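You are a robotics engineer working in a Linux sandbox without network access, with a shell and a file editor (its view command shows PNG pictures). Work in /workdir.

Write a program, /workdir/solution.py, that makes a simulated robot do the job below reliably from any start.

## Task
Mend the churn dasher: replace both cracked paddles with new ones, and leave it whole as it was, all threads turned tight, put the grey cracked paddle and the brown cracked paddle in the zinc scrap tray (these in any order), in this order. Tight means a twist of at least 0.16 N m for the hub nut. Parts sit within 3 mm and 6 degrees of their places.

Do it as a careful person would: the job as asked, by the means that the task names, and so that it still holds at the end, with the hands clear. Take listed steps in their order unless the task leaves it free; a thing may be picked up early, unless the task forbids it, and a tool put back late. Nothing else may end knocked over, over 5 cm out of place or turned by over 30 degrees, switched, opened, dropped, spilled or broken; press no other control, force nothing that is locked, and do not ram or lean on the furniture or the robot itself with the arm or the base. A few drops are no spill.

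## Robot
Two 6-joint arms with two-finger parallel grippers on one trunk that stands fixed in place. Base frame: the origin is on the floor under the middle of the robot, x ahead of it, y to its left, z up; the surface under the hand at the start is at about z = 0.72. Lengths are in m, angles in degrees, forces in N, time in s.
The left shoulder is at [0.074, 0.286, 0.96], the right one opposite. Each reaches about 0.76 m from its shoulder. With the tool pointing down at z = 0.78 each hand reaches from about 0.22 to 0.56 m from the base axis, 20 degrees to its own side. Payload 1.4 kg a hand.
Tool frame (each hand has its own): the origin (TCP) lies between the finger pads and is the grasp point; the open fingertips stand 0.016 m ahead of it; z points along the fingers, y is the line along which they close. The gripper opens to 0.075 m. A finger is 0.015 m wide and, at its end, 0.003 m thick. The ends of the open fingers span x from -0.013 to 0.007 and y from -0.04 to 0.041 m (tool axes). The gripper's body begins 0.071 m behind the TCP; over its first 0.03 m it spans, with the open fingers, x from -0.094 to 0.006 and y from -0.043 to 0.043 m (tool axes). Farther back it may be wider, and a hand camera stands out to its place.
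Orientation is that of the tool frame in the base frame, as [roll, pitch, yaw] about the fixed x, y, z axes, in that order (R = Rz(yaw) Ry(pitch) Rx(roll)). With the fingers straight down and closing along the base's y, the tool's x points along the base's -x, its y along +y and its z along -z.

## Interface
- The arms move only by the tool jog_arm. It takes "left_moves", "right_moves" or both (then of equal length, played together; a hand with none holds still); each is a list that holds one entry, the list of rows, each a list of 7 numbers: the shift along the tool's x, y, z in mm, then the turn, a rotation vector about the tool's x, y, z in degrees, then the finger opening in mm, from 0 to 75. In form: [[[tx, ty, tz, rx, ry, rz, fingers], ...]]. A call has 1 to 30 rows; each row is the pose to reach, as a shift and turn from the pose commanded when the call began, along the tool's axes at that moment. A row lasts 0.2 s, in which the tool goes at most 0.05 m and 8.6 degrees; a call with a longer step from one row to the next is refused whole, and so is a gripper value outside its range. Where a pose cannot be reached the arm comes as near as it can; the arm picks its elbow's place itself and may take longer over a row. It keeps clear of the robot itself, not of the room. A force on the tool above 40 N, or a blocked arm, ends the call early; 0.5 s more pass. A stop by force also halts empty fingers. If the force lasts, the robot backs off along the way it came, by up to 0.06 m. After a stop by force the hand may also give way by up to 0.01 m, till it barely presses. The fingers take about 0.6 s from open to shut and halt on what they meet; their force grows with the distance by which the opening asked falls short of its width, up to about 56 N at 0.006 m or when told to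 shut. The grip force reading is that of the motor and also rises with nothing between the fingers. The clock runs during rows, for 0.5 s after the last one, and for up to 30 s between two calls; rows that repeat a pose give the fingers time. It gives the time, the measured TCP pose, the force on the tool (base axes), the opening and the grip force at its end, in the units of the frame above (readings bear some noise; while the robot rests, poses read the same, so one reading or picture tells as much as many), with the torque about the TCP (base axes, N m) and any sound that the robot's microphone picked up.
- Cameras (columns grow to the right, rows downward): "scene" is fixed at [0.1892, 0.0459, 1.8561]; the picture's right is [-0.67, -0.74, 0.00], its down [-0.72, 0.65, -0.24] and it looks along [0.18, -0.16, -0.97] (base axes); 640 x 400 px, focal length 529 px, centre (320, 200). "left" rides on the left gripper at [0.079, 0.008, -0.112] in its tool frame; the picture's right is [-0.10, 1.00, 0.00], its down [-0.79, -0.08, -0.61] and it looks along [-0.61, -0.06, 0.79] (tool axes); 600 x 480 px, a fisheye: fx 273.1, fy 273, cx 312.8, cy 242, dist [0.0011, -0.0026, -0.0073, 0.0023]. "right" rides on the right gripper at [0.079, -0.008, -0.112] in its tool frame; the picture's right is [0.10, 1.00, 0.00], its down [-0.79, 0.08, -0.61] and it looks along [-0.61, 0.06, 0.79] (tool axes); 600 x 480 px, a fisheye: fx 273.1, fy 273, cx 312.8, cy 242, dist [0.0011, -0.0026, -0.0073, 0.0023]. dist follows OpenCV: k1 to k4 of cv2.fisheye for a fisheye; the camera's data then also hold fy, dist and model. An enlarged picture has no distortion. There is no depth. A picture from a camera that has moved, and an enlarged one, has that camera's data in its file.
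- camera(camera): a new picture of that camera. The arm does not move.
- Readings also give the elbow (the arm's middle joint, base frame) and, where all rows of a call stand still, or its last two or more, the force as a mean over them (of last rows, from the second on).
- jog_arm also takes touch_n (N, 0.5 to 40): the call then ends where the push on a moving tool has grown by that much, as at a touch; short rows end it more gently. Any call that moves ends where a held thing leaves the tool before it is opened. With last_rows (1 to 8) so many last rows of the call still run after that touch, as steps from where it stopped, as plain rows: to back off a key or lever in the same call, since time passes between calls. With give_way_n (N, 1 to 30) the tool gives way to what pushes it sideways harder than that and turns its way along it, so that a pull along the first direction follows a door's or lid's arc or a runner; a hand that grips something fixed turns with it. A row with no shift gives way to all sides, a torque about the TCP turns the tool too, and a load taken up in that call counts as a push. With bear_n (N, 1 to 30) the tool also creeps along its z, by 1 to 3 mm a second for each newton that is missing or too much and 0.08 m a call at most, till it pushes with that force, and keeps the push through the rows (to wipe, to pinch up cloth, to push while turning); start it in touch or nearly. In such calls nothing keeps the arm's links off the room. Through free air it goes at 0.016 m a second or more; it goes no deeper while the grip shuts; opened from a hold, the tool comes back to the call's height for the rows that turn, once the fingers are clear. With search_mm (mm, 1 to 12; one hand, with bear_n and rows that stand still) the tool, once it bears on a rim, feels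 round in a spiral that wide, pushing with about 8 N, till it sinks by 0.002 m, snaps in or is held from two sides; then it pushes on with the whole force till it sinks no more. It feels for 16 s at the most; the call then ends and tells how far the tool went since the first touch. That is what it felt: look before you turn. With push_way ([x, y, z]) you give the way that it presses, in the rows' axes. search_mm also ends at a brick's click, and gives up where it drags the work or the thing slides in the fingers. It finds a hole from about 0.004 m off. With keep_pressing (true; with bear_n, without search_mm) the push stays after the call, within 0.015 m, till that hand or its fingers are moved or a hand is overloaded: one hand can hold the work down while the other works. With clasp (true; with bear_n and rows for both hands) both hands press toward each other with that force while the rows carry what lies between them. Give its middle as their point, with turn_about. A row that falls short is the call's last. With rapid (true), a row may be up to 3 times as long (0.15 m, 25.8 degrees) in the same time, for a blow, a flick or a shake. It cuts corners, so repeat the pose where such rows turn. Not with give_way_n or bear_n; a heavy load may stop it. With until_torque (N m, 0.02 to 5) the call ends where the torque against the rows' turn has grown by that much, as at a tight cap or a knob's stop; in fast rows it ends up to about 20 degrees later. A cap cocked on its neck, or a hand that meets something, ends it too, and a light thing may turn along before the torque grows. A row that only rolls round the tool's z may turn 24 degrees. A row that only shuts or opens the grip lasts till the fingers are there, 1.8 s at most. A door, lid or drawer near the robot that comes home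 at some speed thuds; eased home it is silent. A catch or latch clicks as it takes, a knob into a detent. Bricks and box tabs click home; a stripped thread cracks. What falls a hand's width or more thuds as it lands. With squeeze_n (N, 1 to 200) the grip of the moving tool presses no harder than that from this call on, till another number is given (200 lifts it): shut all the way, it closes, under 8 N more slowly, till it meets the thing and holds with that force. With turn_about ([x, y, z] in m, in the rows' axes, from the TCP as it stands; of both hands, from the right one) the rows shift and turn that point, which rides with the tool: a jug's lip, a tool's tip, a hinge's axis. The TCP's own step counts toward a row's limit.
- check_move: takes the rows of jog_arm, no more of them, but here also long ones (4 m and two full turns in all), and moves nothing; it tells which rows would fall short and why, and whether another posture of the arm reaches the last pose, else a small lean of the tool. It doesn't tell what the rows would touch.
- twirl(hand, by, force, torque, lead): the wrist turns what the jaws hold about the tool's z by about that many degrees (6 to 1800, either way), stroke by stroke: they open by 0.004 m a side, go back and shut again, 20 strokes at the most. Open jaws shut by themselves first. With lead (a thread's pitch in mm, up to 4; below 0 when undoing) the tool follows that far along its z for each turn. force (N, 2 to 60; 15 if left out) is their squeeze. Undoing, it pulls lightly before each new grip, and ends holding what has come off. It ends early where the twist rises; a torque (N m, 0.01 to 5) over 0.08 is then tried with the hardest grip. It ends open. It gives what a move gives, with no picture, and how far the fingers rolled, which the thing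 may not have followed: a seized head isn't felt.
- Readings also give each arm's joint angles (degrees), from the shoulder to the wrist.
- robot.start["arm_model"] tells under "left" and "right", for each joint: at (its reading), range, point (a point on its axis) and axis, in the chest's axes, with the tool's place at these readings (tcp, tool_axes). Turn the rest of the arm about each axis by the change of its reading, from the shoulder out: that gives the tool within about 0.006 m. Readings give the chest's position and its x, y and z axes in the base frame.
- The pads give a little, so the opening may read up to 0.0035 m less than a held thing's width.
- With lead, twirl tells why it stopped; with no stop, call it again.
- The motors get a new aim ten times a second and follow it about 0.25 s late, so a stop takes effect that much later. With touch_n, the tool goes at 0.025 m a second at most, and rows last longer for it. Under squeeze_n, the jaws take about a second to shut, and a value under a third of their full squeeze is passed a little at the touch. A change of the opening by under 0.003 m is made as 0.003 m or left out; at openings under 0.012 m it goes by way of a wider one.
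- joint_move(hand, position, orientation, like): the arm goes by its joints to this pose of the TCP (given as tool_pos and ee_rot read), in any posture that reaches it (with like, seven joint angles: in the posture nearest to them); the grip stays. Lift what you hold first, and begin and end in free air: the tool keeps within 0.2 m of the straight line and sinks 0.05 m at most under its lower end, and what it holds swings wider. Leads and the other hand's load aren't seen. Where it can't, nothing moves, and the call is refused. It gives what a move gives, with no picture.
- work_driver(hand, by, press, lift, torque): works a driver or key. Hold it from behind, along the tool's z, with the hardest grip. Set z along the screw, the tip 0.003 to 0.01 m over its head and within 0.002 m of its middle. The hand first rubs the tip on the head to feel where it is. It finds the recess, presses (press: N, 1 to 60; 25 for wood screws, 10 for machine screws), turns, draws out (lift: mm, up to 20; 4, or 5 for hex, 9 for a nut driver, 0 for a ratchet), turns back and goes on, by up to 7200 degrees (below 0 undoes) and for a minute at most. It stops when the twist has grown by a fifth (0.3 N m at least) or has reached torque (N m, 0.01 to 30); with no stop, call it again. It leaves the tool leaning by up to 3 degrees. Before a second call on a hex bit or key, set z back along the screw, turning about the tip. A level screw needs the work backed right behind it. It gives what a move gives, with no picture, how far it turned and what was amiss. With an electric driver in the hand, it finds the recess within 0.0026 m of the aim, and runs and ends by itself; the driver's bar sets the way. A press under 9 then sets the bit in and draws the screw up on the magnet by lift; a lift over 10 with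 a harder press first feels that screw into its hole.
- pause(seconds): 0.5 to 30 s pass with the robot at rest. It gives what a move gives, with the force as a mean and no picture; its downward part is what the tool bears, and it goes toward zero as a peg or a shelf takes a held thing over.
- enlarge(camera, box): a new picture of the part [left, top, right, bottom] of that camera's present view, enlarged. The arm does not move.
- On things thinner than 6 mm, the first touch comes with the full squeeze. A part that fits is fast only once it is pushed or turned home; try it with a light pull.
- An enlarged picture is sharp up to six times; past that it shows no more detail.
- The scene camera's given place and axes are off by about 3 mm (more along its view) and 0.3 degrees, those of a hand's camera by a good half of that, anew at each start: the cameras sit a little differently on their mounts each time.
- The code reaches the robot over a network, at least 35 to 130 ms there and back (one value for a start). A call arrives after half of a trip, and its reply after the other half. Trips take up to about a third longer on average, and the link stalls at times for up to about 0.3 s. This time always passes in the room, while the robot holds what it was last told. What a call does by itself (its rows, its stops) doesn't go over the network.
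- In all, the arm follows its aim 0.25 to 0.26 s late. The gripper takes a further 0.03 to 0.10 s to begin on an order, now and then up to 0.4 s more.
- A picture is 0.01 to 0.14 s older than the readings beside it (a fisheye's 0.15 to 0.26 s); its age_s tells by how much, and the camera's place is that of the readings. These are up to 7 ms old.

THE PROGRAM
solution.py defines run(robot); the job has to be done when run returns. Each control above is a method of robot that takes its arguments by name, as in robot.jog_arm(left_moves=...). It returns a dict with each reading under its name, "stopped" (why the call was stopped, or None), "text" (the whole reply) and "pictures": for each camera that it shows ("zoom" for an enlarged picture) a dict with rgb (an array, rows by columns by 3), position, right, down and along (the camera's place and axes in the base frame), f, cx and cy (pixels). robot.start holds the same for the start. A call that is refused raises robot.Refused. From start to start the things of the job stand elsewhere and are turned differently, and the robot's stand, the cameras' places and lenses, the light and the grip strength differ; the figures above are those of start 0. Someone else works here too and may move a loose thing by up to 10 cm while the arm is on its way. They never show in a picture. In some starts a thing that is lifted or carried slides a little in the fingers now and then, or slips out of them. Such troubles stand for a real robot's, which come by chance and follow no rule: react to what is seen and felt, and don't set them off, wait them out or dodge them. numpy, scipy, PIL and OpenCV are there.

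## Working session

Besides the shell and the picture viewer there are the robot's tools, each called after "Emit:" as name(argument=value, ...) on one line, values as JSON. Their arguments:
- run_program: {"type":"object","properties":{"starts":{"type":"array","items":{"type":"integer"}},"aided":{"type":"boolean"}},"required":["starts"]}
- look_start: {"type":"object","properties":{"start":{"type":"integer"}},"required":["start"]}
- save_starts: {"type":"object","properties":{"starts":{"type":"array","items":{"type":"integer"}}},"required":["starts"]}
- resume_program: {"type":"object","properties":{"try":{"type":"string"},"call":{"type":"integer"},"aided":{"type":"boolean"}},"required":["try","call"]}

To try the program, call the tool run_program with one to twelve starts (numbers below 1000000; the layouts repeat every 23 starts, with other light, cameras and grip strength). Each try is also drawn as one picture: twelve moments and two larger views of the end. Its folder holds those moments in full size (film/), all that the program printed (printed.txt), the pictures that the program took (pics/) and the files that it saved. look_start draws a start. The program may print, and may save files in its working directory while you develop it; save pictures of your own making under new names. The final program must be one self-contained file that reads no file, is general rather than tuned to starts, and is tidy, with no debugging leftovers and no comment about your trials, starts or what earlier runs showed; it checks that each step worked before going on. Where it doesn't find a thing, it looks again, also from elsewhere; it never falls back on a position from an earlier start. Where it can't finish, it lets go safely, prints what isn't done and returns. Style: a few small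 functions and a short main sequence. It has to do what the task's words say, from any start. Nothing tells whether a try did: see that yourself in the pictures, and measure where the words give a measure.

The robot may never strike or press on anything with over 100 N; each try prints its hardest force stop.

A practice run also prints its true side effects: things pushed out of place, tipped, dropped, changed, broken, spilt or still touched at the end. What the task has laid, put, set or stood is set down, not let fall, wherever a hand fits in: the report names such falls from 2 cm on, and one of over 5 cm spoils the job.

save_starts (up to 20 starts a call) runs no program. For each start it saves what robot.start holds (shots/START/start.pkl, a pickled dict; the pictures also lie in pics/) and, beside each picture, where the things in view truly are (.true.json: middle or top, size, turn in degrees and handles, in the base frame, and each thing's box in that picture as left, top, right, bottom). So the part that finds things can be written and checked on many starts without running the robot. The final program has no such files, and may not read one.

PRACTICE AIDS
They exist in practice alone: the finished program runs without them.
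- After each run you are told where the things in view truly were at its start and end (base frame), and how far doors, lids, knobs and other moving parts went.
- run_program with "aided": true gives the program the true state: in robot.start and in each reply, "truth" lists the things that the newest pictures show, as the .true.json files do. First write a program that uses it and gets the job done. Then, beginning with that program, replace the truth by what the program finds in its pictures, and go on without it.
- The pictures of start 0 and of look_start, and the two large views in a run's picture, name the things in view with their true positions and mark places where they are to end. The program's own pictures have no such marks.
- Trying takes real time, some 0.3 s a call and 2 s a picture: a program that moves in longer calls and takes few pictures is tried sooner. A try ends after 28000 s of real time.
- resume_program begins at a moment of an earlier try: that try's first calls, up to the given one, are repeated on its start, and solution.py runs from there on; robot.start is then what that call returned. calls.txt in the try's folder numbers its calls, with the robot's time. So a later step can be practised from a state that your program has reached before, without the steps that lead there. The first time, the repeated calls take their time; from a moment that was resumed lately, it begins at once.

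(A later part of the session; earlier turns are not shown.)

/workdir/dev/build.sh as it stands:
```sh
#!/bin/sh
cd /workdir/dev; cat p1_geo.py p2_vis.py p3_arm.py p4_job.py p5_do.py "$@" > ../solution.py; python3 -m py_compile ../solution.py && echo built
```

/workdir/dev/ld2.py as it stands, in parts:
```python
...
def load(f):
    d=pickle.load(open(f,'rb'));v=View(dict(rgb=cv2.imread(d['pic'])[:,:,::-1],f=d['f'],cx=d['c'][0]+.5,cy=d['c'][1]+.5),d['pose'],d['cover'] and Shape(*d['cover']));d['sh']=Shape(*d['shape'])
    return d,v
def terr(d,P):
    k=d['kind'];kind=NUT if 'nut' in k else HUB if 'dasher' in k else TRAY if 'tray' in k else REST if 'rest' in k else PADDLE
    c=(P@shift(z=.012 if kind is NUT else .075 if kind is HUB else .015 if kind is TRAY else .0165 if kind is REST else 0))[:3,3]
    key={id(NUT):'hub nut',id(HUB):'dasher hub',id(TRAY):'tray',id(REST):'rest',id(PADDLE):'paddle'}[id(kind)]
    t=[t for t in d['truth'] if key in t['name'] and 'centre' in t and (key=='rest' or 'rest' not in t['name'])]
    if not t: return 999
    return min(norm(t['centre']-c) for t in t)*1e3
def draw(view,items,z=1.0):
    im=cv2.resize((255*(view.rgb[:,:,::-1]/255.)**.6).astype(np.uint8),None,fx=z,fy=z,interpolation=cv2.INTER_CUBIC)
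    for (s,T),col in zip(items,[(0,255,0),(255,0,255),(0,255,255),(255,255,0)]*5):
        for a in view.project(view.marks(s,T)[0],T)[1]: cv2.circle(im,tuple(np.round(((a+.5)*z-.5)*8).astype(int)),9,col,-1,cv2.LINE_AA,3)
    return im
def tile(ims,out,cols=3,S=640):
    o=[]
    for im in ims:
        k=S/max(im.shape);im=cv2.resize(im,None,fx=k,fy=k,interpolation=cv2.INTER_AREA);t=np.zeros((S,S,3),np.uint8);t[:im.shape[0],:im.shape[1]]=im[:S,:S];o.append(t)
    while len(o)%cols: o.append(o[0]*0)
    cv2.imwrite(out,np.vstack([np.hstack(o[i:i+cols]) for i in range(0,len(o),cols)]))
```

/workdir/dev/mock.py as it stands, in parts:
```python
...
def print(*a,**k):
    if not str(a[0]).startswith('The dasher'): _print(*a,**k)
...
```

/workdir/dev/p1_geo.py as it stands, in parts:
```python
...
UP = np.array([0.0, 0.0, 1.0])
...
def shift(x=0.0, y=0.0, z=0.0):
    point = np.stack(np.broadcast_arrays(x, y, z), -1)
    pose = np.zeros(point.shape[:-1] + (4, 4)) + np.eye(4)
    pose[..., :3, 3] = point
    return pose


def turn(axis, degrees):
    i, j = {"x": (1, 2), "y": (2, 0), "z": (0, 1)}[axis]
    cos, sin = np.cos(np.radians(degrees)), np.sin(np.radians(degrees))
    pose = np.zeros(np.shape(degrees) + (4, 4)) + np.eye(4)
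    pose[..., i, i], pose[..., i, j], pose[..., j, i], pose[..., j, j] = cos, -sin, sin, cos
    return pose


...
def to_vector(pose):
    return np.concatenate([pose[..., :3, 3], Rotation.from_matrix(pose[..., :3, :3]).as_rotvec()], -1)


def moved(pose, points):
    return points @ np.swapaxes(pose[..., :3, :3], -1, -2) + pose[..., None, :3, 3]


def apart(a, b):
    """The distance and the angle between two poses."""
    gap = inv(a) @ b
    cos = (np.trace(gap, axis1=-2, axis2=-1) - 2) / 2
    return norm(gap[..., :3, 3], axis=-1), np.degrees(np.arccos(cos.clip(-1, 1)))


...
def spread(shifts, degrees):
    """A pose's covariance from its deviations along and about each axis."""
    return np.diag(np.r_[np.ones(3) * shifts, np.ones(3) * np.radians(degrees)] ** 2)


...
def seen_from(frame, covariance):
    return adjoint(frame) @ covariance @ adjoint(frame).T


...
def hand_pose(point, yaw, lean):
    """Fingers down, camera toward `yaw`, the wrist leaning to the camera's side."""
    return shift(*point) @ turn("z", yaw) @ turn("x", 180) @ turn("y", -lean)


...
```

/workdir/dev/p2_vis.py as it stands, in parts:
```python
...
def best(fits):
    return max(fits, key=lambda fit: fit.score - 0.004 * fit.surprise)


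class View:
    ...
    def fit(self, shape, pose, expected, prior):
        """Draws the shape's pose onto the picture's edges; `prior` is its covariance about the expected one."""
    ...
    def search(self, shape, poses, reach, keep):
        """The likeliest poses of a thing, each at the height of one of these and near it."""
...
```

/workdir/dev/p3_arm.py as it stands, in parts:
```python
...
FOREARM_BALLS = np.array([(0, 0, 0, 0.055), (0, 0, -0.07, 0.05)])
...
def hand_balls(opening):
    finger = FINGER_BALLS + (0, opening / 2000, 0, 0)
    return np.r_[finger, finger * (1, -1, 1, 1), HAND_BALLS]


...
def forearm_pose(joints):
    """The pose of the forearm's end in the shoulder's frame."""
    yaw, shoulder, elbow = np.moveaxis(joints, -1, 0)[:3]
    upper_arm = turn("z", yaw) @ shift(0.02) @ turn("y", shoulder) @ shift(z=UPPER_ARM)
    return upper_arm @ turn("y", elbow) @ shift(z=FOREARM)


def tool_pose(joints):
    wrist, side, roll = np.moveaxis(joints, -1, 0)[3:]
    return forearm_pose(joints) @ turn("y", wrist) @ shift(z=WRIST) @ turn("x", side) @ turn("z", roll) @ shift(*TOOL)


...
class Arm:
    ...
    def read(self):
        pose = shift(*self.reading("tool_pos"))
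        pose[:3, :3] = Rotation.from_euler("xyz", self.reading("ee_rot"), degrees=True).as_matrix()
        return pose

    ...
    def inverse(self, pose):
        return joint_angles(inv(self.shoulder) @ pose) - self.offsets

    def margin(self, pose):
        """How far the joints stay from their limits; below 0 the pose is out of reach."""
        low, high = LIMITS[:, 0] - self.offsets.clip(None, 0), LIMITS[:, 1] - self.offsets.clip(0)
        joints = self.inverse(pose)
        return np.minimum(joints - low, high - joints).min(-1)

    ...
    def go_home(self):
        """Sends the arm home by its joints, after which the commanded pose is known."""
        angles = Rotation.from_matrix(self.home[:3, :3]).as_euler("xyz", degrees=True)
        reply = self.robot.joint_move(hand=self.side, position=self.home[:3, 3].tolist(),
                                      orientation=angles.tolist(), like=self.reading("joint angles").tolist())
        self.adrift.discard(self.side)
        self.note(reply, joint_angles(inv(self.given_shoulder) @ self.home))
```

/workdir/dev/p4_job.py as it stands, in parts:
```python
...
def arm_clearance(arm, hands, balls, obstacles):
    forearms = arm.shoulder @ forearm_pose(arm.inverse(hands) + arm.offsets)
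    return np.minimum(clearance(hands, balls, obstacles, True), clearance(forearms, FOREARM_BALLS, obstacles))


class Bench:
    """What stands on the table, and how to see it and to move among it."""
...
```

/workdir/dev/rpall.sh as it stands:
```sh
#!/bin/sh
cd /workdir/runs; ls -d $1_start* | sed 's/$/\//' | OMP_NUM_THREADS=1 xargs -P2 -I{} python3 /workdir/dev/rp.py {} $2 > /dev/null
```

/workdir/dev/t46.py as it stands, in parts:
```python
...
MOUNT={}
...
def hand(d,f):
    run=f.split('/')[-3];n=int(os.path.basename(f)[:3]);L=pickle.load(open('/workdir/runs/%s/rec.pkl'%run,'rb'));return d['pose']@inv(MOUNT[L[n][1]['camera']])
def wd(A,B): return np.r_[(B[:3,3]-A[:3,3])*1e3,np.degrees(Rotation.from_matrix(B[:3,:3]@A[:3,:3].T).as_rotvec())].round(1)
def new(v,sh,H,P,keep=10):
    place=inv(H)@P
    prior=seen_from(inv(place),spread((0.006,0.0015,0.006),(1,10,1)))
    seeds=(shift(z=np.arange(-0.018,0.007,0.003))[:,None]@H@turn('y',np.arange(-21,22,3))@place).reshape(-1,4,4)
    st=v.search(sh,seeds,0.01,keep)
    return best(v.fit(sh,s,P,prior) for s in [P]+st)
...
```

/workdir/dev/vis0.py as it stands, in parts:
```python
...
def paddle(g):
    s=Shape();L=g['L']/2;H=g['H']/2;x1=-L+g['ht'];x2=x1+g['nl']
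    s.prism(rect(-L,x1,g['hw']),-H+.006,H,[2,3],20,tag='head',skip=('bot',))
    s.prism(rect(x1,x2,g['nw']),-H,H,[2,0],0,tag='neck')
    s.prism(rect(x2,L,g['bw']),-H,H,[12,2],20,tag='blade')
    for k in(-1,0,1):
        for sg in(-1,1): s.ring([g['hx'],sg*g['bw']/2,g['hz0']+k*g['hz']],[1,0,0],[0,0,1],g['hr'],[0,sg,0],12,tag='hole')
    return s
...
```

```bash
cd /workdir/dev; cat > t49.py <<'EOF'
src=open('t46.py').read().split("if __name__")[0];exec(src)
a=sys.argv[1];r,n=a.split('/');f=glob.glob('/workdir/runs/%s/ov/%s*.pkl'%(r,n[:3]))[0];d,v=load(f);H=hand(d,f);P=d['start'];sh=d['sh']
place=inv(H)@P
prior=seen_from(inv(place),spread((0.006,0.0015,0.006),(1,10,1)))
seeds=(shift(z=np.arange(-0.018,0.007,0.003))[:,None]@H@turn('y',np.arange(-21,22,3))@place).reshape(-1,4,4)
F=[v.fit(sh,s,P,prior) for s in [P]+v.search(sh,seeds,0.01,10)]
for ft in F: print('%.2f s%.1f'%(ft.score,ft.surprise),wd(P,ft.pose))
tile([draw(v,[(sh,P)],1.5),draw(v,[(sh,F[0].pose)],1.5),draw(v,[(sh,best(F).pose)],1.5)],'../v/a.png')
EOF
OMP_NUM_THREADS=1 python3 t49.py 018_start102/216
```

```text
0.49 s1.0 [-3.   2.6  0.9  1.9  1.5  0.8]
0.53 s3.5 [-5.   4.7 -6.3  3.2  3.6  1.3]
0.59 s2.3 [-4.3  4.  -4.9  2.2  1.8  0.9]
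0.60 s1.1 [ 1.4 -1.3 -5.6 -0.4 -0.7  0.3]
0.35 s8.1 [-8.1  7.3  4.6 11.3 13.3  1.9]
0.44 s7.7 [-8.3  7.5  5.2 10.  11.7  1.9]
0.44 s4.1 [-6.7  6.1 -3.5  2.   2.3  1.4]
0.59 s1.5 [ 0.1 -0.  -6.3  0.7  0.5  0.6]
0.56 s2.3 [-0.7  0.6 -0.2  7.8  7.8  0.7]
0.43 s7.8 [ -6.6   5.7 -11.1   6.9   8.8   1.4]
0.51 s7.5 [ -4.9   4.7 -13.7   9.2   9.1   0.9]
```

View /workdir/v/a.png

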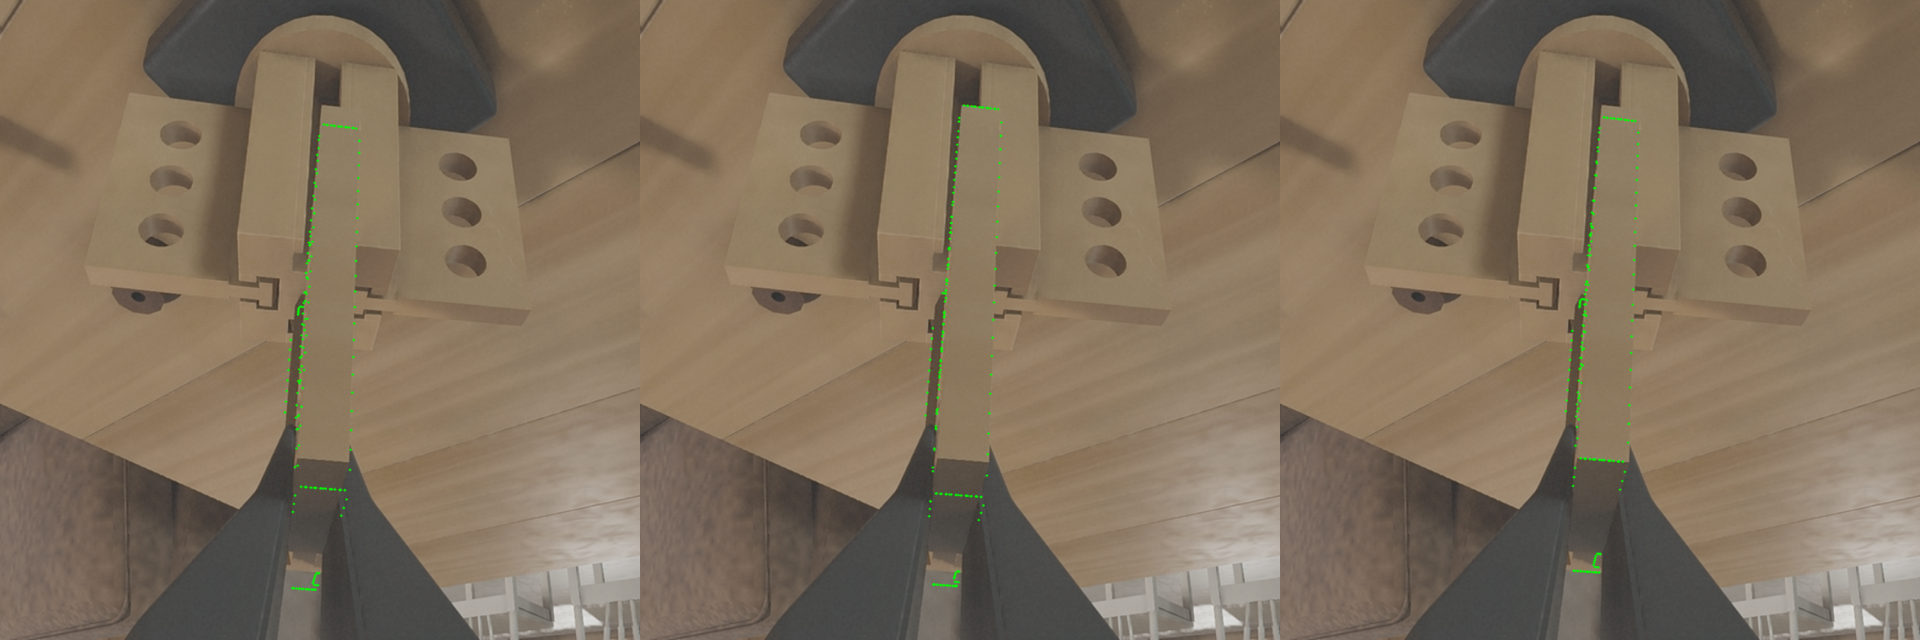

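```bash
cd /workdir/dev; mkdir -p old/v6; cp p*.py old/v6/; cat > probe.py <<'EOF'


def run(robot):
    import pickle
    bench = Bench(robot)
    for arm in bench.arms:
        arm.go_home()
    rng, out = np.random.default_rng(1), []
    while len(out) < 1000:
        arm = bench.arms[len(out) % 4 == 3]
        s = 1 if arm.side == "right" else -1
        pose = hand_pose((rng.uniform(0.2, 0.37), s * rng.uniform(-0.45, 0.25), rng.uniform(0.735, 0.93)), rng.uniform(0, 360), rng.uniform(-40, 50))
        if arm.margin(pose) < 3: continue
        gap = arm_clearance(arm, pose, hand_balls(75), [])
        if gap < -0.01 or moved(pose, hand_balls(75)[:, :3])[:, 0].min() > 0.26: continue
        mid = arm.inverse(pose); mid[1] -= 0; 
        out_pose = shift(0.08, 0, 0.04) @ pose
        via = arm.inverse(out_pose) if arm.margin(out_pose) > 0 else arm.inverse(pose)
        path = np.r_[np.linspace(arm.command, via, 12)[1:], np.linspace(via, arm.inverse(pose), 5)[1:]]
        steps = to_vector(inv(tool_pose(arm.command)) @ tool_pose(path))
        rows = [step + [75] for step in (steps * np.repeat([1e3, 180 / np.pi], 3)).tolist()]
        try: text = robot.check_move(**{f"{arm.side}_moves": [rows]})["text"]
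        except robot.Refused as e: text = "REF " + str(e)
        out.append((arm.side, pose, path, text))
    pickle.dump(out, open("probe.pkl", "wb"))
    for o in out[:6]: print(o[3][:400])
EOF
./build.sh probe.py; sh rpall.sh 018; echo done
```

```text
built
done
```

Emit:
run_program(starts=[107])

```text
start 107: the program ran to its end; ended at 64 s after 1002 calls; force stops 0; side effects: none; picture: runs/019_start107/film.png
truly, at the start (base frame, m): paddle middle [0.388, 0.266, 0.777], turned -23.0 degrees; paddle middle [0.537, -0.162, 0.809], turned -45.0 degrees; paddle middle [0.537, -0.098, 0.809], turned 45.0 degrees; paddle middle [0.364, 0.211, 0.777], turned -23.0 degrees; hub nut middle [0.505, -0.13, 0.866], turned -90.0 degrees; cracked paddle middle [0.473, -0.162, 0.809], turned -135.0 degrees; cracked paddle middle [0.473, -0.098, 0.809], turned 135.0 degrees; scrap tray top [0.641, 0.08, 0.724], turned -128.0 degrees; dasher hub middle [0.505, -0.13, 0.795], turned -90.0 degrees; paddle rest middle [0.376, 0.238, 0.737], turned -113.0 degrees
truly, at the end (base frame, m): paddle middle [0.388, 0.266, 0.777], turned -23.0 degrees; paddle middle [0.537, -0.162, 0.809], turned -45.0 degrees; paddle middle [0.537, -0.098, 0.809], turned 45.0 degrees; paddle middle [0.364, 0.211, 0.777], turned -23.0 degrees; hub nut middle [0.505, -0.13, 0.866], turned -90.0 degrees; cracked paddle middle [0.473, -0.162, 0.809], turned -135.0 degrees; cracked paddle middle [0.473, -0.098, 0.809], turned 135.0 degrees; scrap tray top [0.641, 0.08, 0.724], turned -128.0 degrees; paddle rest middle [0.376, 0.238, 0.737], turned -113.0 degrees
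every row is in reach
every row is in reach
every row is in reach
every row is in reach
every row is in reach
every row is in reach
```

```bash
cd /workdir/dev; cat > t50.py <<'EOF'
exec(open('ld2.py').read())
import re,collections
O=pickle.load(open('/workdir/runs/019_start107/probe.pkl','rb'))
C=collections.Counter(re.sub(r'-?[\d.]+','#',o[3])[:110] for o in O)
for k,v in C.most_common(12): print(v,k)
rows=[]
for side,pose,path,text in O:
    sh=shift(.06,.3 if side=='left' else -.3,.96)
    bad=[int(x) for x in re.findall(r'row (\d+)',text)]
    if bad:
        k=min(bad)-1;P=sh@tool_pose(path[k]);B=hand_balls(75);pts=moved(P,B[:,:3]);j=np.argmin(pts[:,0]-B[:,3])
        print(side[0],'first',k+1,'q',path[k].round(),'tcp',(P[:3,3]*1e3).round(),'ball',j-28,(pts[j]*1e3).round(),B[j,3],'|',re.findall(r"\((row[^;]*;[^m]*m)",text)[:1])
EOF
python3 t50.py | cut -c1-230 | head -90
```

```text
851 every row is in reach
46 right hand would fall short: row # (row #: the arm would meet the robot's body; short by # m and # degrees; no
34 right hand would fall short: row #, #, #, #, # (row #: joint # at its end (# is at the shoulder); short by # m
16 left hand would fall short: row # (row #: the arm would meet the robot's body; short by # m and # degrees; no 
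12 right hand would fall short: row #, # (row #: the arm would meet the robot's body; short by # m and # degrees;
9 left hand would fall short: row #, #, #, #, # (row #: joint # at its end (# is at the shoulder); short by # m 
7 right hand would fall short: row #, #, #, #, #, # (row #: joint # at its end (# is at the shoulder); short by 
5 left hand would fall short: row #, #, #, #, #, # (row #: joint # at its end (# is at the shoulder); short by #
4 right hand would fall short: row # (row #: joint # at its end (# is at the shoulder); short by # m and # degre
3 left hand would fall short: row #, # (row #: the arm would meet the robot's body; short by # m and # degrees; 
3 left hand would fall short: row #, #, #, #, # (row #: the arm would meet the robot's body; short by # m and # 
3 right hand would fall short: row #, #, #, #, # (row #: the arm would meet the robot's body; short by # m and #
r first 11 q [  58.   37.   65.   71.   37. -102.] tcp [415.  20. 940.] ball 7 [ 283.   74. 1051.] 0.05 | ['row 11: joint 4 at its end (1 is at the shoulder); short by 0.071 m']
r first 14 q [ 48.   3. 131.  46.   2. -87.] tcp [ 242. -176.  811.] ball 1 [ 148. -138.  883.] 0.006 | ["row 14: the arm would meet the robot's body; short by 0.013 m"]
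r first 10 q [  51.   25.   98.   56.    3. -106.] tcp [325. -49. 825.] ball 1 [223. -50. 895.] 0.006 | ['row 10: joint 6 at its end (1 is at the shoulder); short by 0.024 m']
r first 15 q [-47.   4. 127.  60. -10.  41.] tcp [ 207. -374.  836.] ball -2 [ 160. -394.  891.] 0.01 | ["row 15: the arm would meet the robot's body; short by 0.008 m"]
r first 15 q [ 69.  53.  66.  82.  18. -39.] tcp [252. -10. 803.] ball 7 [207. 101. 938.] 0.05 | ["row 15: the arm would meet the robot's body; short by 0.016 m"]
l first 10 q [-59.  50.  36.  91.  -8. 106.] tcp [373. -95. 921.] ball 7 [ 304. -110. 1087.] 0.05 | ['row 10: joint 4 at its end (1 is at the shoulder); short by 0.088 m']
r first 11 q [  49.   21.   85.   67.   17. -112.] tcp [389. -56. 919.] ball 7 [ 298.  -22. 1071.] 0.05 | ['row 11: joint 6 at its end (1 is at the shoulder); short by 0.021 m']
l first 15 q [-74.  59.  59.  70. -26.  71.] tcp [282. -76. 774.] ball 7 [ 182. -142.  909.] 0.05 | ["row 15: the arm would meet the robot's body; short by 0.014 m"]
r first 15 q [ 22. -10. 144.  36. -24. -65.] tcp [ 217. -203.  804.] ball -16 [ 170. -223.  859.] 0.01 | ["row 15: the arm would meet the robot's body; short by 0.012 m"]
l first 14 q [ 24.  10. 141.  14.  -7. -24.] tcp [252. 389. 757.] ball 9 [179. 303. 849.] 0.03 | ["row 14: the arm would meet the robot's body; short by 0.013 m"]
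r first 15 q [ 49.  32. 106.  37.   9.  63.] tcp [267. -45. 751.] ball 9 [168. -20. 855.] 0.03 | ["row 15: the arm would meet the robot's body; short by 0.014 m"]
r first 11 q [  48.   24.   72.   82.    3. -116.] tcp [369. -35. 938.] ball 1 [ 267.  -47. 1007.] 0.006 | ['row 11: joint 6 at its end (1 is at the shoulder); short by 0.022 m']
r first 15 q [ 67.  44.  82.  79.  22. -39.] tcp [251. -72. 819.] ball 7 [205.  50. 943.] 0.05 | ["row 15: the arm would meet the robot's body; short by 0.014 m"]
l first 15 q [-61.  25. 108.  23.  -6. -13.] tcp [247. -28. 793.] ball 9 [162.  65. 867.] 0.03 | ["row 15: the arm would meet the robot's body; short by 0.007 m"]
r first 11 q [  50.   44.   58.   87.  -29. -108.] tcp [303.  53. 858.] ball -15 [250.  26. 946.] 0.01 | ['row 11: joint 6 at its end (1 is at the shoulder); short by 0.03 m']
l first 11 q [-54.  61.  39.  80.  -1. 113.] tcp [402. -91. 810.] ball 0 [304. -74. 884.] 0.006 | ['row 11: joint 4 at its end (1 is at the shoulder); short by 0.076 m']
r first 11 q [  47.   17.  113.   47.   10. -109.] tcp [ 330. -117.  824.] ball 7 [260. -85. 987.] 0.05 | ['row 11: joint 6 at its end (1 is at the shoulder); short by 0.017 m']
r first 11 q [  49.   42.   53.   85.   -1. -111.] tcp [394.  21. 889.] ball 1 [297.  16. 967.] 0.006 | ['row 11: joint 6 at its end (1 is at the shoulder); short by 0.027 m']
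r first 11 q [  42.   57.   53.   83.  -35. -113.] tcp [344.  41. 786.] ball -15 [299.  12. 877.] 0.01 | ['row 11: joint 6 at its end (1 is at the shoulder); short by 0.029 m']
l first 11 q [-41.  38. 106.  54.  45. 114.] tcp [214.  47. 750.] ball -1 [182.  83. 844.] 0.01 | ["row 11: the arm would meet the robot's body; short by 0.004 m"]
r first 11 q [  59.   60.   53.   70.   -9. -104.] tcp [320. 106. 751.] ball 1 [235.  89. 841.] 0.006 | ['row 11: joint 6 at its end (1 is at the shoulder); short by 0.034 m']
r first 15 q [ -5.  -9. 146.  39.  28. -98.] tcp [ 217. -431.  837.] ball -15 [ 166. -339.  852.] 0.01 | ["row 15: the arm would meet the robot's body; short by 0.016 m"]
r first 15 q [-36.  -5. 136.  48.   9.  87.] tcp [ 222. -398.  812.] ball -1 [ 147. -426.  882.] 0.01 | ["row 15: the arm would meet the robot's body; short by 0.011 m"]
r first 11 q [  47.   42.   72.   65.    6. -103.] tcp [403. -15. 823.] ball 1 [299.  -2. 889.] 0.006 | ['row 11: joint 6 at its end (1 is at the shoulder); short by 0.026 m']
l first 11 q [-74.  47.  44.  89. -14.  88.] tcp [ 265. -123.  910.] ball 7 [ 185. -148. 1070.] 0.05 | ['row 11: joint 4 at its end (1 is at the shoulder); short by 0.082 m']
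r first 15 q [ 47.  12. 123.  45.  -1. -92.] tcp [ 265. -141.  798.] ball 1 [ 172. -113.  875.] 0.006 | ["row 15: the arm would meet the robot's body; short by 0.01 m"]
r first 15 q [  42.   28.  115.   47.  -40. -106.] tcp [208. -65. 765.] ball -15 [166. -93. 858.] 0.01 | ["row 15: the arm would meet the robot's body; short by 0.015 m"]
r first 11 q [  37.   38.   87.   69.  -29. -117.] tcp [312. -52. 790.] ball -15 [260. -76. 879.] 0.01 | ['row 11: joint 6 at its end (1 is at the shoulder); short by 0.022 m']
r first 15 q [-51.   3. 131.  44.   5.  59.] tcp [ 206. -444.  807.] ball -1 [ 138. -492.  871.] 0.01 | ["row 15: the arm would meet the robot's body; short by 0.014 m"]
l first 11 q [-58.  15. 115.  52.   9. 107.] tcp [221.  67. 807.] ball 0 [137.  86. 896.] 0.006 | ['row 11: joint 6 at its end (1 is at the shoulder); short by 0.02 m']
r first 14 q [-22.   8. 139.  36.  13. 106.] tcp [ 238. -367.  764.] ball -1 [ 164. -385.  837.] 0.01 | ["row 14: the arm would meet the robot's body; short by 0.024 m"]
r first 11 q [  53.   55.   43.   77.   17. -107.] tcp [442.  61. 857.] ball 7 [ 353.   95. 1010.] 0.05 | ['row 11: joint 4 at its end (1 is at the shoulder); short by 0.077 m']
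r first 15 q [ 68.  37.  97.   4. -15. -15.] tcp [220. 165. 793.] ball -16 [171. 129. 838.] 0.01 | ["row 15: the arm would meet the robot's body; short by 0.011 m"]
r first 14 q [ 38.   9. 143.  12.  -9. -29.] tcp [ 221. -169.  755.] ball 9 [ 177. -276.  843.] 0.03 | ["row 14: the arm would meet the robot's body; short by 0.013 m"]
r first 15 q [ 63.  44.  88.  40. -19. -65.] tcp [234.  71. 738.] ball -15 [166.  80. 819.] 0.01 | ["row 15: the arm would meet the robot's body; short by 0.023 m"]
r first 11 q [ 64.  54.  30.  96.  15. -87.] tcp [344.  96. 915.] ball 7 [ 268.  138. 1073.] 0.05 | ['row 11: joint 4 at its end (1 is at the shoulder); short by 0.082 m']
r first 11 q [  52.   30.  105.   38.   23. -108.] tcp [369. -71. 806.] ball 7 [265. -30. 948.] 0.05 | ['row 11: joint 6 at its end (1 is at the shoulder); short by 0.02 m']
r first 15 q [ 70.  30.  96.  67.  28. -64.] tcp [267. -66. 848.] ball 7 [176.  22. 977.] 0.05 | ["row 15: the arm would meet the robot's body; short by 0.02 m"]
r first 15 q [-43.  13. 135.  32.   5.  91.] tcp [ 235. -426.  760.] ball -1 [ 153. -443.  825.] 0.01 | ["row 15: the arm would meet the robot's body; short by 0.023 m"]
r first 15 q [ 64.  23. 105.  21. -22. -32.] tcp [206.  87. 825.] ball -15 [154. 102. 916.] 0.01 | ["row 15: the arm would meet the robot's body; short by 0.01 m"]
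r first 15 q [  9. -10. 149.  21.  23.  47.] tcp [ 256. -304.  795.] ball 9 [ 158. -217.  858.] 0.03 | ["row 15: the arm would meet the robot's body; short by 0.024 m"]
l first 14 q [ 27.  -1. 142.   7.   1.   2.] tcp [299. 421. 805.] ball 9 [178. 364. 861.] 0.03 | ["row 14: the arm would meet the robot's body; short by 0.008 m"]
r first 11 q [ 62.  52.  30.  98.   5. -91.] tcp [334.  97. 920.] ball 1 [230. 106. 988.] 0.006 | ['row 11: joint 4 at its end (1 is at the shoulder); short by 0.08 m']
l first 15 q [-43.  -6. 144.   7.   1.   2.] tcp [251. 117. 815.] ball 9 [156. 214. 866.] 0.03 | ["row 15: the arm would meet the robot's body; short by 0.013 m"]
r first 14 q [ 57.  27. 115.  58.  27. -51.] tcp [ 255. -190.  811.] ball 7 [204. -69. 934.] 0.05 | ["row 14: the arm would meet the robot's body; short by 0.013 m"]
r first 11 q [  40.    4.  132.   45.   -4. -113.] tcp [ 248. -179.  796.] ball 1 [ 156. -177.  879.] 0.006 | ['row 11: joint 6 at its end (1 is at the shoulder); short by 0.014 m']
l first 15 q [-69.  36.  81.  69.  -3.  28.] tcp [208.  -4. 827.] ball -1 [150. -79. 876.] 0.01 | ["row 15: the arm would meet the robot's body; short by 0.016 m"]
l first 14 q [-62.  47.  80.  50. -32. -85.] tcp [301. -49. 746.] ball 9 [ 179. -103.  805.] 0.03 | ["row 14: the arm would meet the robot's body; short by 0.01 m"]
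r first 15 q [ -4.   7. 148.  23.  26. -96.] tcp [ 225. -423.  791.] ball -15 [ 175. -332.  810.] 0.01 | ["row 15: the arm would meet the robot's body; short by 0.007 m"]
l first 11 q [-59.  50.  54.  75.  -3. 107.] tcp [354. -86. 831.] ball 0 [254. -71. 903.] 0.006 | ['row 11: joint 6 at its end (1 is at the shoulder); short by 0.031 m']
l first 15 q [-66.  52.  68.  48.  18.  57.] tcp [ 237. -136.  752.] ball -1 [ 170. -150.  833.] 0.01 | ["row 15: the arm would meet the robot's body; short by 0.019 m"]
r first 11 q [ 75.  52.  45.  83.   3. -82.] tcp [233. 142. 853.] ball 1 [130. 142. 924.] 0.006 | ['row 11: joint 6 at its end (1 is at the shoulder); short by 0.039 m']
r first 11 q [  52.   17.   92.   62.   18. -116.] tcp [368. -49. 914.] ball 7 [ 270.  -26. 1064.] 0.05 | ['row 11: joint 6 at its end (1 is at the shoulder); short by 0.021 m']
r first 15 q [ 60.  30. 106.  41.  -1. -16.] tcp [219. -47. 764.] ball -16 [173. -33. 822.] 0.01 | ["row 15: the arm would meet the robot's body; short by 0.011 m"]
r first 11 q [ 62.  44.  51.  85.  -8. -93.] tcp [295.  90. 882.] ball 1 [207.  89. 969.] 0.006 | ['row 11: joint 6 at its end (1 is at the shoulder); short by 0.034 m']
l first 15 q [-52.  30. 115.  47.  -3.  12.] tcp [200. 148. 758.] ball 9 [177. 197. 892.] 0.03 | ["row 15: the arm would meet the robot's body; short by 0.02 m"]
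r first 15 q [-62.  22. 124.  43. -10.  48.] tcp [ 205. -444.  772.] ball -1 [ 130. -509.  810.] 0.01 | ["row 15: the arm would meet the robot's body; short by 0.019 m"]
r first 15 q [-17.   0. 147.  40. -35.  77.] tcp [ 217. -211.  829.] ball -1 [ 159. -301.  833.] 0.01 | ["row 15: the arm would meet the robot's body; short by 0.024 m"]
l first 11 q [-42.  27. 121.  42.  29. 110.] tcp [216. 102. 745.] ball -1 [161. 125. 832.] 0.01 | ["row 11: the arm would meet the robot's body; short by 0.035 m"]
r first 11 q [ 57.  58.  35.  87.   2. -98.] tcp [377.  94. 849.] ball 1 [276.  97. 921.] 0.006 | ['row 11: joint 4 at its end (1 is at the shoulder); short by 0.076 m']
l first 15 q [-35.  19. 131.  17. -24. -62.] tcp [295. 177. 750.] ball 9 [184. 114. 820.] 0.03 | ["row 15: the arm would meet the robot's body; short by 0.004 m"]
r first 11 q [  60.   45.   43.   95.  -19. -100.] tcp [274.  98. 911.] ball 1 [ 203.   82. 1012.] 0.006 | ['row 11: joint 6 at its end (1 is at the shoulder); short by 0.034 m']
l first 11 q [-51.  18.  90.  67. -10. 114.] tcp [353.  53. 906.] ball 7 [ 278.   31. 1069.] 0.05 | ['row 11: joint 6 at its end (1 is at the shoulder); short by 0.021 m']
r first 15 q [ -19.   12.  147.   32.  -39. -108.] tcp [ 209. -276.  754.] ball -16 [ 158. -305.  802.] 0.01 | ["row 15: the arm would meet the robot's body; short by 0.024 m"]
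l first 15 q [-42.  19. 147.  12. -28.  96.] tcp [272. 265. 765.] ball 7 [184. 183. 899.] 0.05 | ["row 15: the arm would meet the robot's body; short by 0.014 m"]
r first 15 q [ 10. -11. 144.  48.   3. 103.] tcp [ 213. -239.  805.] ball -1 [ 162. -308.  868.] 0.01 | ["row 15: the arm would meet the robot's body; short by 0.013 m"]
r first 15 q [57. 45. 82. 49.  6. 50.] tcp [264.  45. 755.] ball 9 [168.  33. 863.] 0.03 | ["row 15: the arm would meet the robot's body; short by 0.008 m"]
r first 15 q [ 20. -10. 151.   5.  38.  43.] tcp [ 302. -295.  820.] ball 9 [ 183. -213.  836.] 0.03 | ["row 15: the arm would meet the robot's body; short by 0.006 m"]
r first 14 q [ 23.  15. 148.   0. -42. -64.] tcp [ 224. -141.  756.] ball -15 [ 176. -132.  850.] 0.01 | ["row 14: the arm would meet the robot's body; short by 0.005 m"]
r first 11 q [72. 74. 24. 59. 12. 25.] tcp [258. 247. 764.] ball 9 [167. 160. 836.] 0.03 | ["row 11: the arm would meet the robot's body; short by 0.017 m"]
r first 14 q [ -1. -11. 146.  41. -23. 100.] tcp [ 233. -199.  832.] ball -1 [ 170. -281.  856.] 0.01 | ["row 14: the arm would meet the robot's body; short by 0.012 m"]
r first 11 q [  51.   28.   60.  100.  -19. -112.] tcp [287.   3. 960.] ball 1 [ 220.  -17. 1063.] 0.006 | ['row 11: joint 4, 6 at its end (1 is at the shoulder); short by 0.024 m']
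r first 11 q [  53.   38.   78.   63.    3. -103.] tcp [358.   5. 818.] ball 1 [255.   7. 889.] 0.006 | ['row 11: joint 6 at its end (1 is at the shoulder); short by 0.027 m']
l first 11 q [-63.  59.  65.  92.  -5.   7.] tcp [202.  58. 787.] ball -2 [169.   7. 831.] 0.01 | ["row 11: the arm would meet the robot's body; short by 0.014 m"]
r first 11 q [ 64.  57.  28.  93.  38. -94.] tcp [400.  95. 947.] ball 7 [ 269.  149. 1059.] 0.05 | ['row 11: joint 4 at its end (1 is at the shoulder); short by 0.089 m']
l first 15 q [ 41.   6. 134.  50.  18. -61.] tcp [232. 335. 817.] ball -15 [163. 411. 845.] 0.01 | ["row 15: the arm would meet the robot's body; short by 0.02 m"]
r first 11 q [  60.   52.   46.   77.   19. -106.] tcp [399.  93. 871.] ball 7 [ 303.  119. 1021.] 0.05 | ['row 11: joint 4 at its end (1 is at the shoulder); short by 0.08 m']
l first 15 q [-65.  53.  77.  15.  37.  40.] tcp [ 211. -210.  753.] ball -1 [ 166. -193.  848.] 0.01 | ["row 15: the arm would meet the robot's body; short by 0.017 m"]Exception ignored on flushing sys.stdout:
BrokenPipeError: [Errno 32] Broken pipe
```

```bash
cd /workdir/dev; cat > t50.py <<'EOF'
exec(open('ld2.py').read())
import re,collections
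O=pickle.load(open('/workdir/runs/019_start107/probe.pkl','rb'))
bad=[];ok=[]
B=hand_balls(75)
for side,pose,path,text in O:
    sh=shift(.06,.3 if side=='left' else -.3,.96)
    m=re.search(r"\(row (\d+): the arm would meet the robot's body; short by ([\d.]+)",text)
    if m:
        k=int(m[1])-1;P=sh@tool_pose(path[k]);pts=moved(P,B[:,:3]);g=pts[:,0]-B[:,3];j=g.argmin();F=moved(sh@forearm_pose(path[k]),FOREARM_BALLS[:,:3])
        bad.append((g[j]*1e3,float(m[2])*1e3,j-28,*pts[j,1:]*1e3,F[0,0]*1e3,F[1,0]*1e3,path[k][0]*(1 if side=='right' else -1)))
    elif 'every' in text:
        P=sh@tool_pose(path[-1]);pts=moved(P,B[:,:3]);g=pts[:,0]-B[:,3];j=g.argmin();ok.append((g[j]*1e3,j-28,*pts[j,1:]*1e3))
bad=np.array(sorted(bad,reverse=True));print(bad[:30].round());ok=np.array(ok)
print(np.histogram(ok[:,0],np.arange(110,220,10)),np.histogram(bad[:,0],np.arange(110,220,10))[0])
EOF
python3 t50.py
```

```text
[[ 172.    5.    1. -239.  821.  219.  192.   23.]
 [ 172.    4.   -1.   83.  844.  308.  277.   41.]
 [ 168.    7.  -15.  251.  838.  239.  215.   68.]
 [ 167.    7.  -15. -169.  830.  231.  198.   36.]
 [ 166.    4.   -2. -421.  857.  196.  154.  -30.]
 [ 166.   10.    1. -113.  875.  234.  200.   47.]
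 [ 166.    5.  -15. -132.  850.  210.  190.   23.]
 [ 165.    6.   -2. -289.  831.  225.  187.   -6.]
 [ 165.    7.  -15. -332.  810.  218.  188.   -4.]
 [ 164.    7.   -1.  -62.  862.  242.  214.   62.]
 [ 163.   11.  -16.  -33.  822.  225.  201.   60.]
 [ 162.   13.  -15.   41.  822.  225.  202.   64.]
 [ 161.   11.  -16.  129.  838.  198.  179.   68.]
 [ 161.    3.  -15.  362.  868.  241.  193.  -14.]
 [ 161.    7.  -28.   44.  835.  250.  214.   39.]
 [ 161.   11.    7. -439.  978.  210.  174.  -42.]
 [ 160.   19.   -1. -150.  833.  242.  217.   66.]
 [ 160.   12.   -1. -281.  856.  210.  160.   -1.]
 [ 160.   12.  -16. -223.  859.  205.  158.   22.]
 [ 159.   14.   -2.    7.  831.  264.  238.   63.]
 [ 159.   16.  -15. -101.  848.  286.  257.   38.]
 [ 159.    7.    7. -157.  939.  211.  184.   43.]
 [ 159.    4.   -1. -428.  867.  227.  187.  -37.]
 [ 158.   13.   -1. -367.  850.  259.  230.    4.]
 [ 158.   10.   -1.   56.  875.  202.  177.   43.]
 [ 158.   19.  -15.  -59.  833.  224.  200.   47.]
 [ 157.   16.    7.  101.  938.  218.  197.   69.]
 [ 156.   17.   -1. -193.  848.  238.  215.   65.]
 [ 156.   16.  -15. -339.  852.  208.  161.   -5.]
 [ 156.   23.  -15.   80.  819.  240.  216.   63.]]
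(array([ 0, 32, 41, 60, 76, 65, 84, 87, 91, 81]), array([110, 120, 130, 140, 150, 160, 170, 180, 190, 200, 210])) [ 0  7 13 23 26 16  2  0  0  0]
```

```bash
cd /workdir/dev; cat > t50.py <<'EOF'
exec(open('ld2.py').read())
import re,collections
O=pickle.load(open('/workdir/runs/019_start107/probe.pkl','rb'))
bad=[];ok=[]
B=hand_balls(75)
for side,pose,path,text in O:
    sh=shift(.06,.3 if side=='left' else -.3,.96)
    m=re.search(r"\(row (\d+): the arm would meet the robot's body; short by ([\d.]+)",text)
    if m: bad.append(moved(sh@tool_pose(path[int(m[1])-1]),B[:,:3]))
    elif 'every' in text: ok.append(moved(sh@tool_pose(path[-1]),B[:,:3]))
bad,ok=np.array(bad),np.array(ok)
for Z in (.86,.88,.9,.92,.94,.96,1,1.1,1.5):
    f=lambda p:(np.maximum(p[...,0]-.18,p[...,2]-Z)-B[:,3]).min(1)
    print(Z,'bad max',np.sort(f(bad))[-4:]*1e3,'ok<0',(f(ok)<0).sum(),'ok<-15',(f(ok)<-.015).sum(),'of',len(ok))
EOF
python3 t50.py
```

```text
0.86 bad max [-9.31 -8.5  -8.34 -7.95] ok<0 98 ok<-15 31 of 851
0.88 bad max [-12.23 -12.16  -8.34  -7.95] ok<0 145 ok<-15 63 of 851
0.9 bad max [-12.59 -12.23  -8.34  -7.95] ok<0 199 ok<-15 92 of 851
0.92 bad max [-12.59 -12.23  -8.34  -7.95] ok<0 251 ok<-15 128 of 851
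0.94 bad max [-12.59 -12.23  -8.34  -7.95] ok<0 282 ok<-15 161 of 851
0.96 bad max [-12.59 -12.23  -8.34  -7.95] ok<0 317 ok<-15 190 of 851
1 bad max [-12.59 -12.23  -8.34  -7.95] ok<0 344 ok<-15 225 of 851
1.1 bad max [-12.59 -12.23  -8.34  -7.95] ok<0 358 ok<-15 244 of 851
1.5 bad max [-12.59 -12.23  -8.34  -7.95] ok<0 358 ok<-15 244 of 851
```

```bash
cd /workdir/dev; cat > t51.py <<'EOF'
src=open('t46.py').read().split("if __name__")[0];exec(src)
import functools
@functools.lru_cache(2)
def rec(run): return pickle.load(open('/workdir/runs/%s/rec.pkl'%run,'rb'))
def hand(d,f):
    run=f.split('/')[-3];n=int(os.path.basename(f)[:3]);return d['pose']@inv(MOUNT[rec(run)[n][1]['camera']])
for f in sorted(glob.glob('/workdir/runs/01[3458]_*/ov/*inspect*paddle.pkl')):
    d=pickle.load(open(f,'rb'))
    if d['score']>.6 and norm(d['fit'][:3,3]-d['start'][:3,3])<.003: continue
    d,v=load(f);H=hand(d,f);P=d['start']
    ft=new(v,d['sh'],H,P);M=ft.pose@inv(P)
    tcp=(M@H)[:3,3]-H[:3,3];ax=H[:3,1];side=np.cross(ax,UP)
    if norm(tcp)>.003 or apart(P,ft.pose)[1]>3: print(f.split('/')[-3],os.path.basename(f)[:20],'%.2f %.2f'%(d['score'],ft.score),'down %.1f side %.1f swing %.1f'%(-tcp[2]*1e3,tcp@side*1e3,np.degrees(to_vector(inv(H)@M@H)[4])),'flat' if abs(P[2,2])<.5 else '', 'terr %.0f %.0f'%(terr(d,P),terr(d,ft.pose)))
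EOF
OMP_NUM_THREADS=1 python3 t51.py
```

```text
013_start11 232_inspect_new_padd 0.49 0.60 down 4.3 side -4.2 swing 0.9  terr 9 4
013_start13 102_inspect_grey_pad 0.73 0.73 down 2.7 side -1.5 swing 0.3  terr 4 2
013_start13 124_inspect_brown_pa 0.57 0.62 down 2.7 side -1.9 swing 2.9  terr 4 1
013_start14 376_inspect_brown_pa 0.67 0.67 down 0.3 side 4.5 swing 0.1 flat terr 4 1
013_start20 352_inspect_brown_pa 0.70 0.70 down -0.0 side 6.7 swing -0.1 flat terr 6 1
013_start3 152_inspect_new_padd 0.54 0.55 down -0.8 side 4.9 swing 15.0  terr 8 7
013_start3 202_inspect_new_padd 0.51 0.63 down 3.5 side -0.3 swing 0.6  terr 5 3
013_start5 147_inspect_new_padd 0.65 0.65 down -3.4 side -3.1 swing -1.2  terr 9 8
013_start5 151_inspect_new_padd 0.55 0.50 down -4.6 side -3.9 swing 2.7  terr 6 8
013_start5 199_inspect_new_padd 0.66 0.66 down 2.4 side -3.0 swing 0.6  terr 6 3
013_start5 319_inspect_grey_pad 0.65 0.65 down -0.0 side 10.8 swing -1.4 flat terr 10 5
014_start10 139_inspect_new_padd 0.71 0.71 down 8.8 side -0.4 swing -7.4  terr 8 2
014_start10 190_inspect_new_padd 0.45 0.71 down 9.5 side -0.2 swing -6.9  terr 10 0
014_start10 193_inspect_new_padd 0.44 0.65 down 16.9 side -0.3 swing -7.5  terr 15 3
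014_start10 196_inspect_new_padd 0.48 0.72 down 11.9 side 1.5 swing 7.2  terr 9 3
014_start11 130_inspect_brown_pa 0.51 0.51 down 3.4 side -1.0 swing 4.6  terr 7 3
014_start11 238_inspect_new_padd 0.52 0.63 down 5.9 side -0.5 swing 0.6  terr 6 2
014_start12 167_inspect_new_padd 0.73 0.73 down -5.0 side -3.8 swing -1.2  terr 8 7
014_start12 195_inspect_new_padd 0.66 0.66 down 3.7 side 1.9 swing 0.6  terr 3 1
014_start12 223_inspect_new_padd 0.63 0.63 down 7.8 side -4.9 swing 4.6  terr 12 4
014_start15 178_inspect_new_padd 0.54 0.58 down 8.1 side 0.1 swing 0.6  terr 9 2
014_start15 182_inspect_new_padd 0.61 0.50 down 8.3 side 6.0 swing 7.1  terr 6 9
014_start22 146_inspect_brown_pa 0.54 0.56 down 2.2 side -0.5 swing 3.4  terr 6 3
014_start22 246_inspect_new_padd 0.71 0.71 down 2.8 side -1.5 swing -0.6  terr 4 3
014_start3 156_inspect_new_padd 0.70 0.70 down -4.2 side -3.6 swing -1.3  terr 8 6
015_start42 135_inspect_new_padd 0.72 0.72 down 6.9 side -0.6 swing -4.5  terr 999 999
015_start42 164_inspect_new_padd 0.60 0.62 down -5.0 side -9.1 swing -4.0  terr 999 999
015_start44 093_inspect_grey_pad 0.67 0.67 down 5.3 side -1.9 swing 0.7  terr 999 999
015_start44 115_inspect_brown_pa 0.66 0.66 down 2.5 side -3.7 swing 2.0  terr 999 999
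015_start44 214_inspect_new_padd 0.65 0.65 down 5.9 side 0.1 swing 1.4  terr 999 999
015_start46 170_inspect_new_padd 0.47 0.68 down 6.9 side -3.2 swing 3.4  terr 999 999
015_start46 373_inspect_grey_pad 0.71 0.71 down 3.8 side -0.7 swing 0.4  terr 999 999
015_start47 092_inspect_grey_pad 0.67 0.67 down 3.2 side 0.8 swing 0.8  terr 999 999
015_start48 115_inspect_brown_pa 0.67 0.67 down 5.0 side -1.9 swing 0.8  terr 999 999
015_start48 159_inspect_new_padd 0.75 0.75 down -1.2 side 3.2 swing 0.2  terr 999 999
015_start48 216_inspect_new_padd 0.59 0.59 down 3.3 side -0.0 swing 0.3  terr 999 999
015_start51 140_inspect_new_padd 0.48 0.83 down 12.0 side -1.4 swing -5.8  terr 999 999
015_start51 143_inspect_new_padd 0.76 0.76 down 8.5 side -0.5 swing 8.2  terr 999 999
018_start102 193_inspect_new_padd 0.71 0.71 down 3.3 side 0.1 swing -2.1  terr 999 999
018_start102 216_inspect_new_padd 0.58 0.60 down 5.6 side 1.5 swing -0.7  terr 999 999
018_start102 261_inspect_new_padd 0.65 0.65 down -0.9 side 2.7 swing -3.0  terr 999 999
018_start103 179_inspect_new_padd 0.70 0.70 down -4.0 side -3.3 swing -1.3  terr 999 999
018_start105 253_inspect_new_padd 0.57 0.57 down 3.9 side -3.4 swing -0.8  terr 999 999
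018_start120 166_inspect_new_padd 0.58 0.58 down -4.3 side -3.4 swing -1.2  terr 999 999
018_start120 228_inspect_new_padd 0.66 0.66 down -4.6 side -3.7 swing -1.3  terr 999 999
018_start122 170_inspect_new_padd 0.70 0.70 down 3.8 side 3.3 swing 1.5  terr 999 999
018_start122 216_inspect_new_padd 0.66 0.66 down 5.3 side 4.0 swing 1.7  terr 999 999
018_start129 113_inspect_grey_pad 0.67 0.67 down 5.5 side -0.6 swing -1.2  terr 999 999
018_start129 153_inspect_new_padd 0.68 0.68 down 2.6 side 3.2 swing 1.6  terr 999 999
018_start51 116_inspect_brown_pa 0.66 0.66 down 17.9 side 6.1 swing 25.3  terr 999 999
018_start51 165_inspect_new_padd 0.69 0.69 down -4.5 side -3.1 swing -1.2  terr 999 999
```

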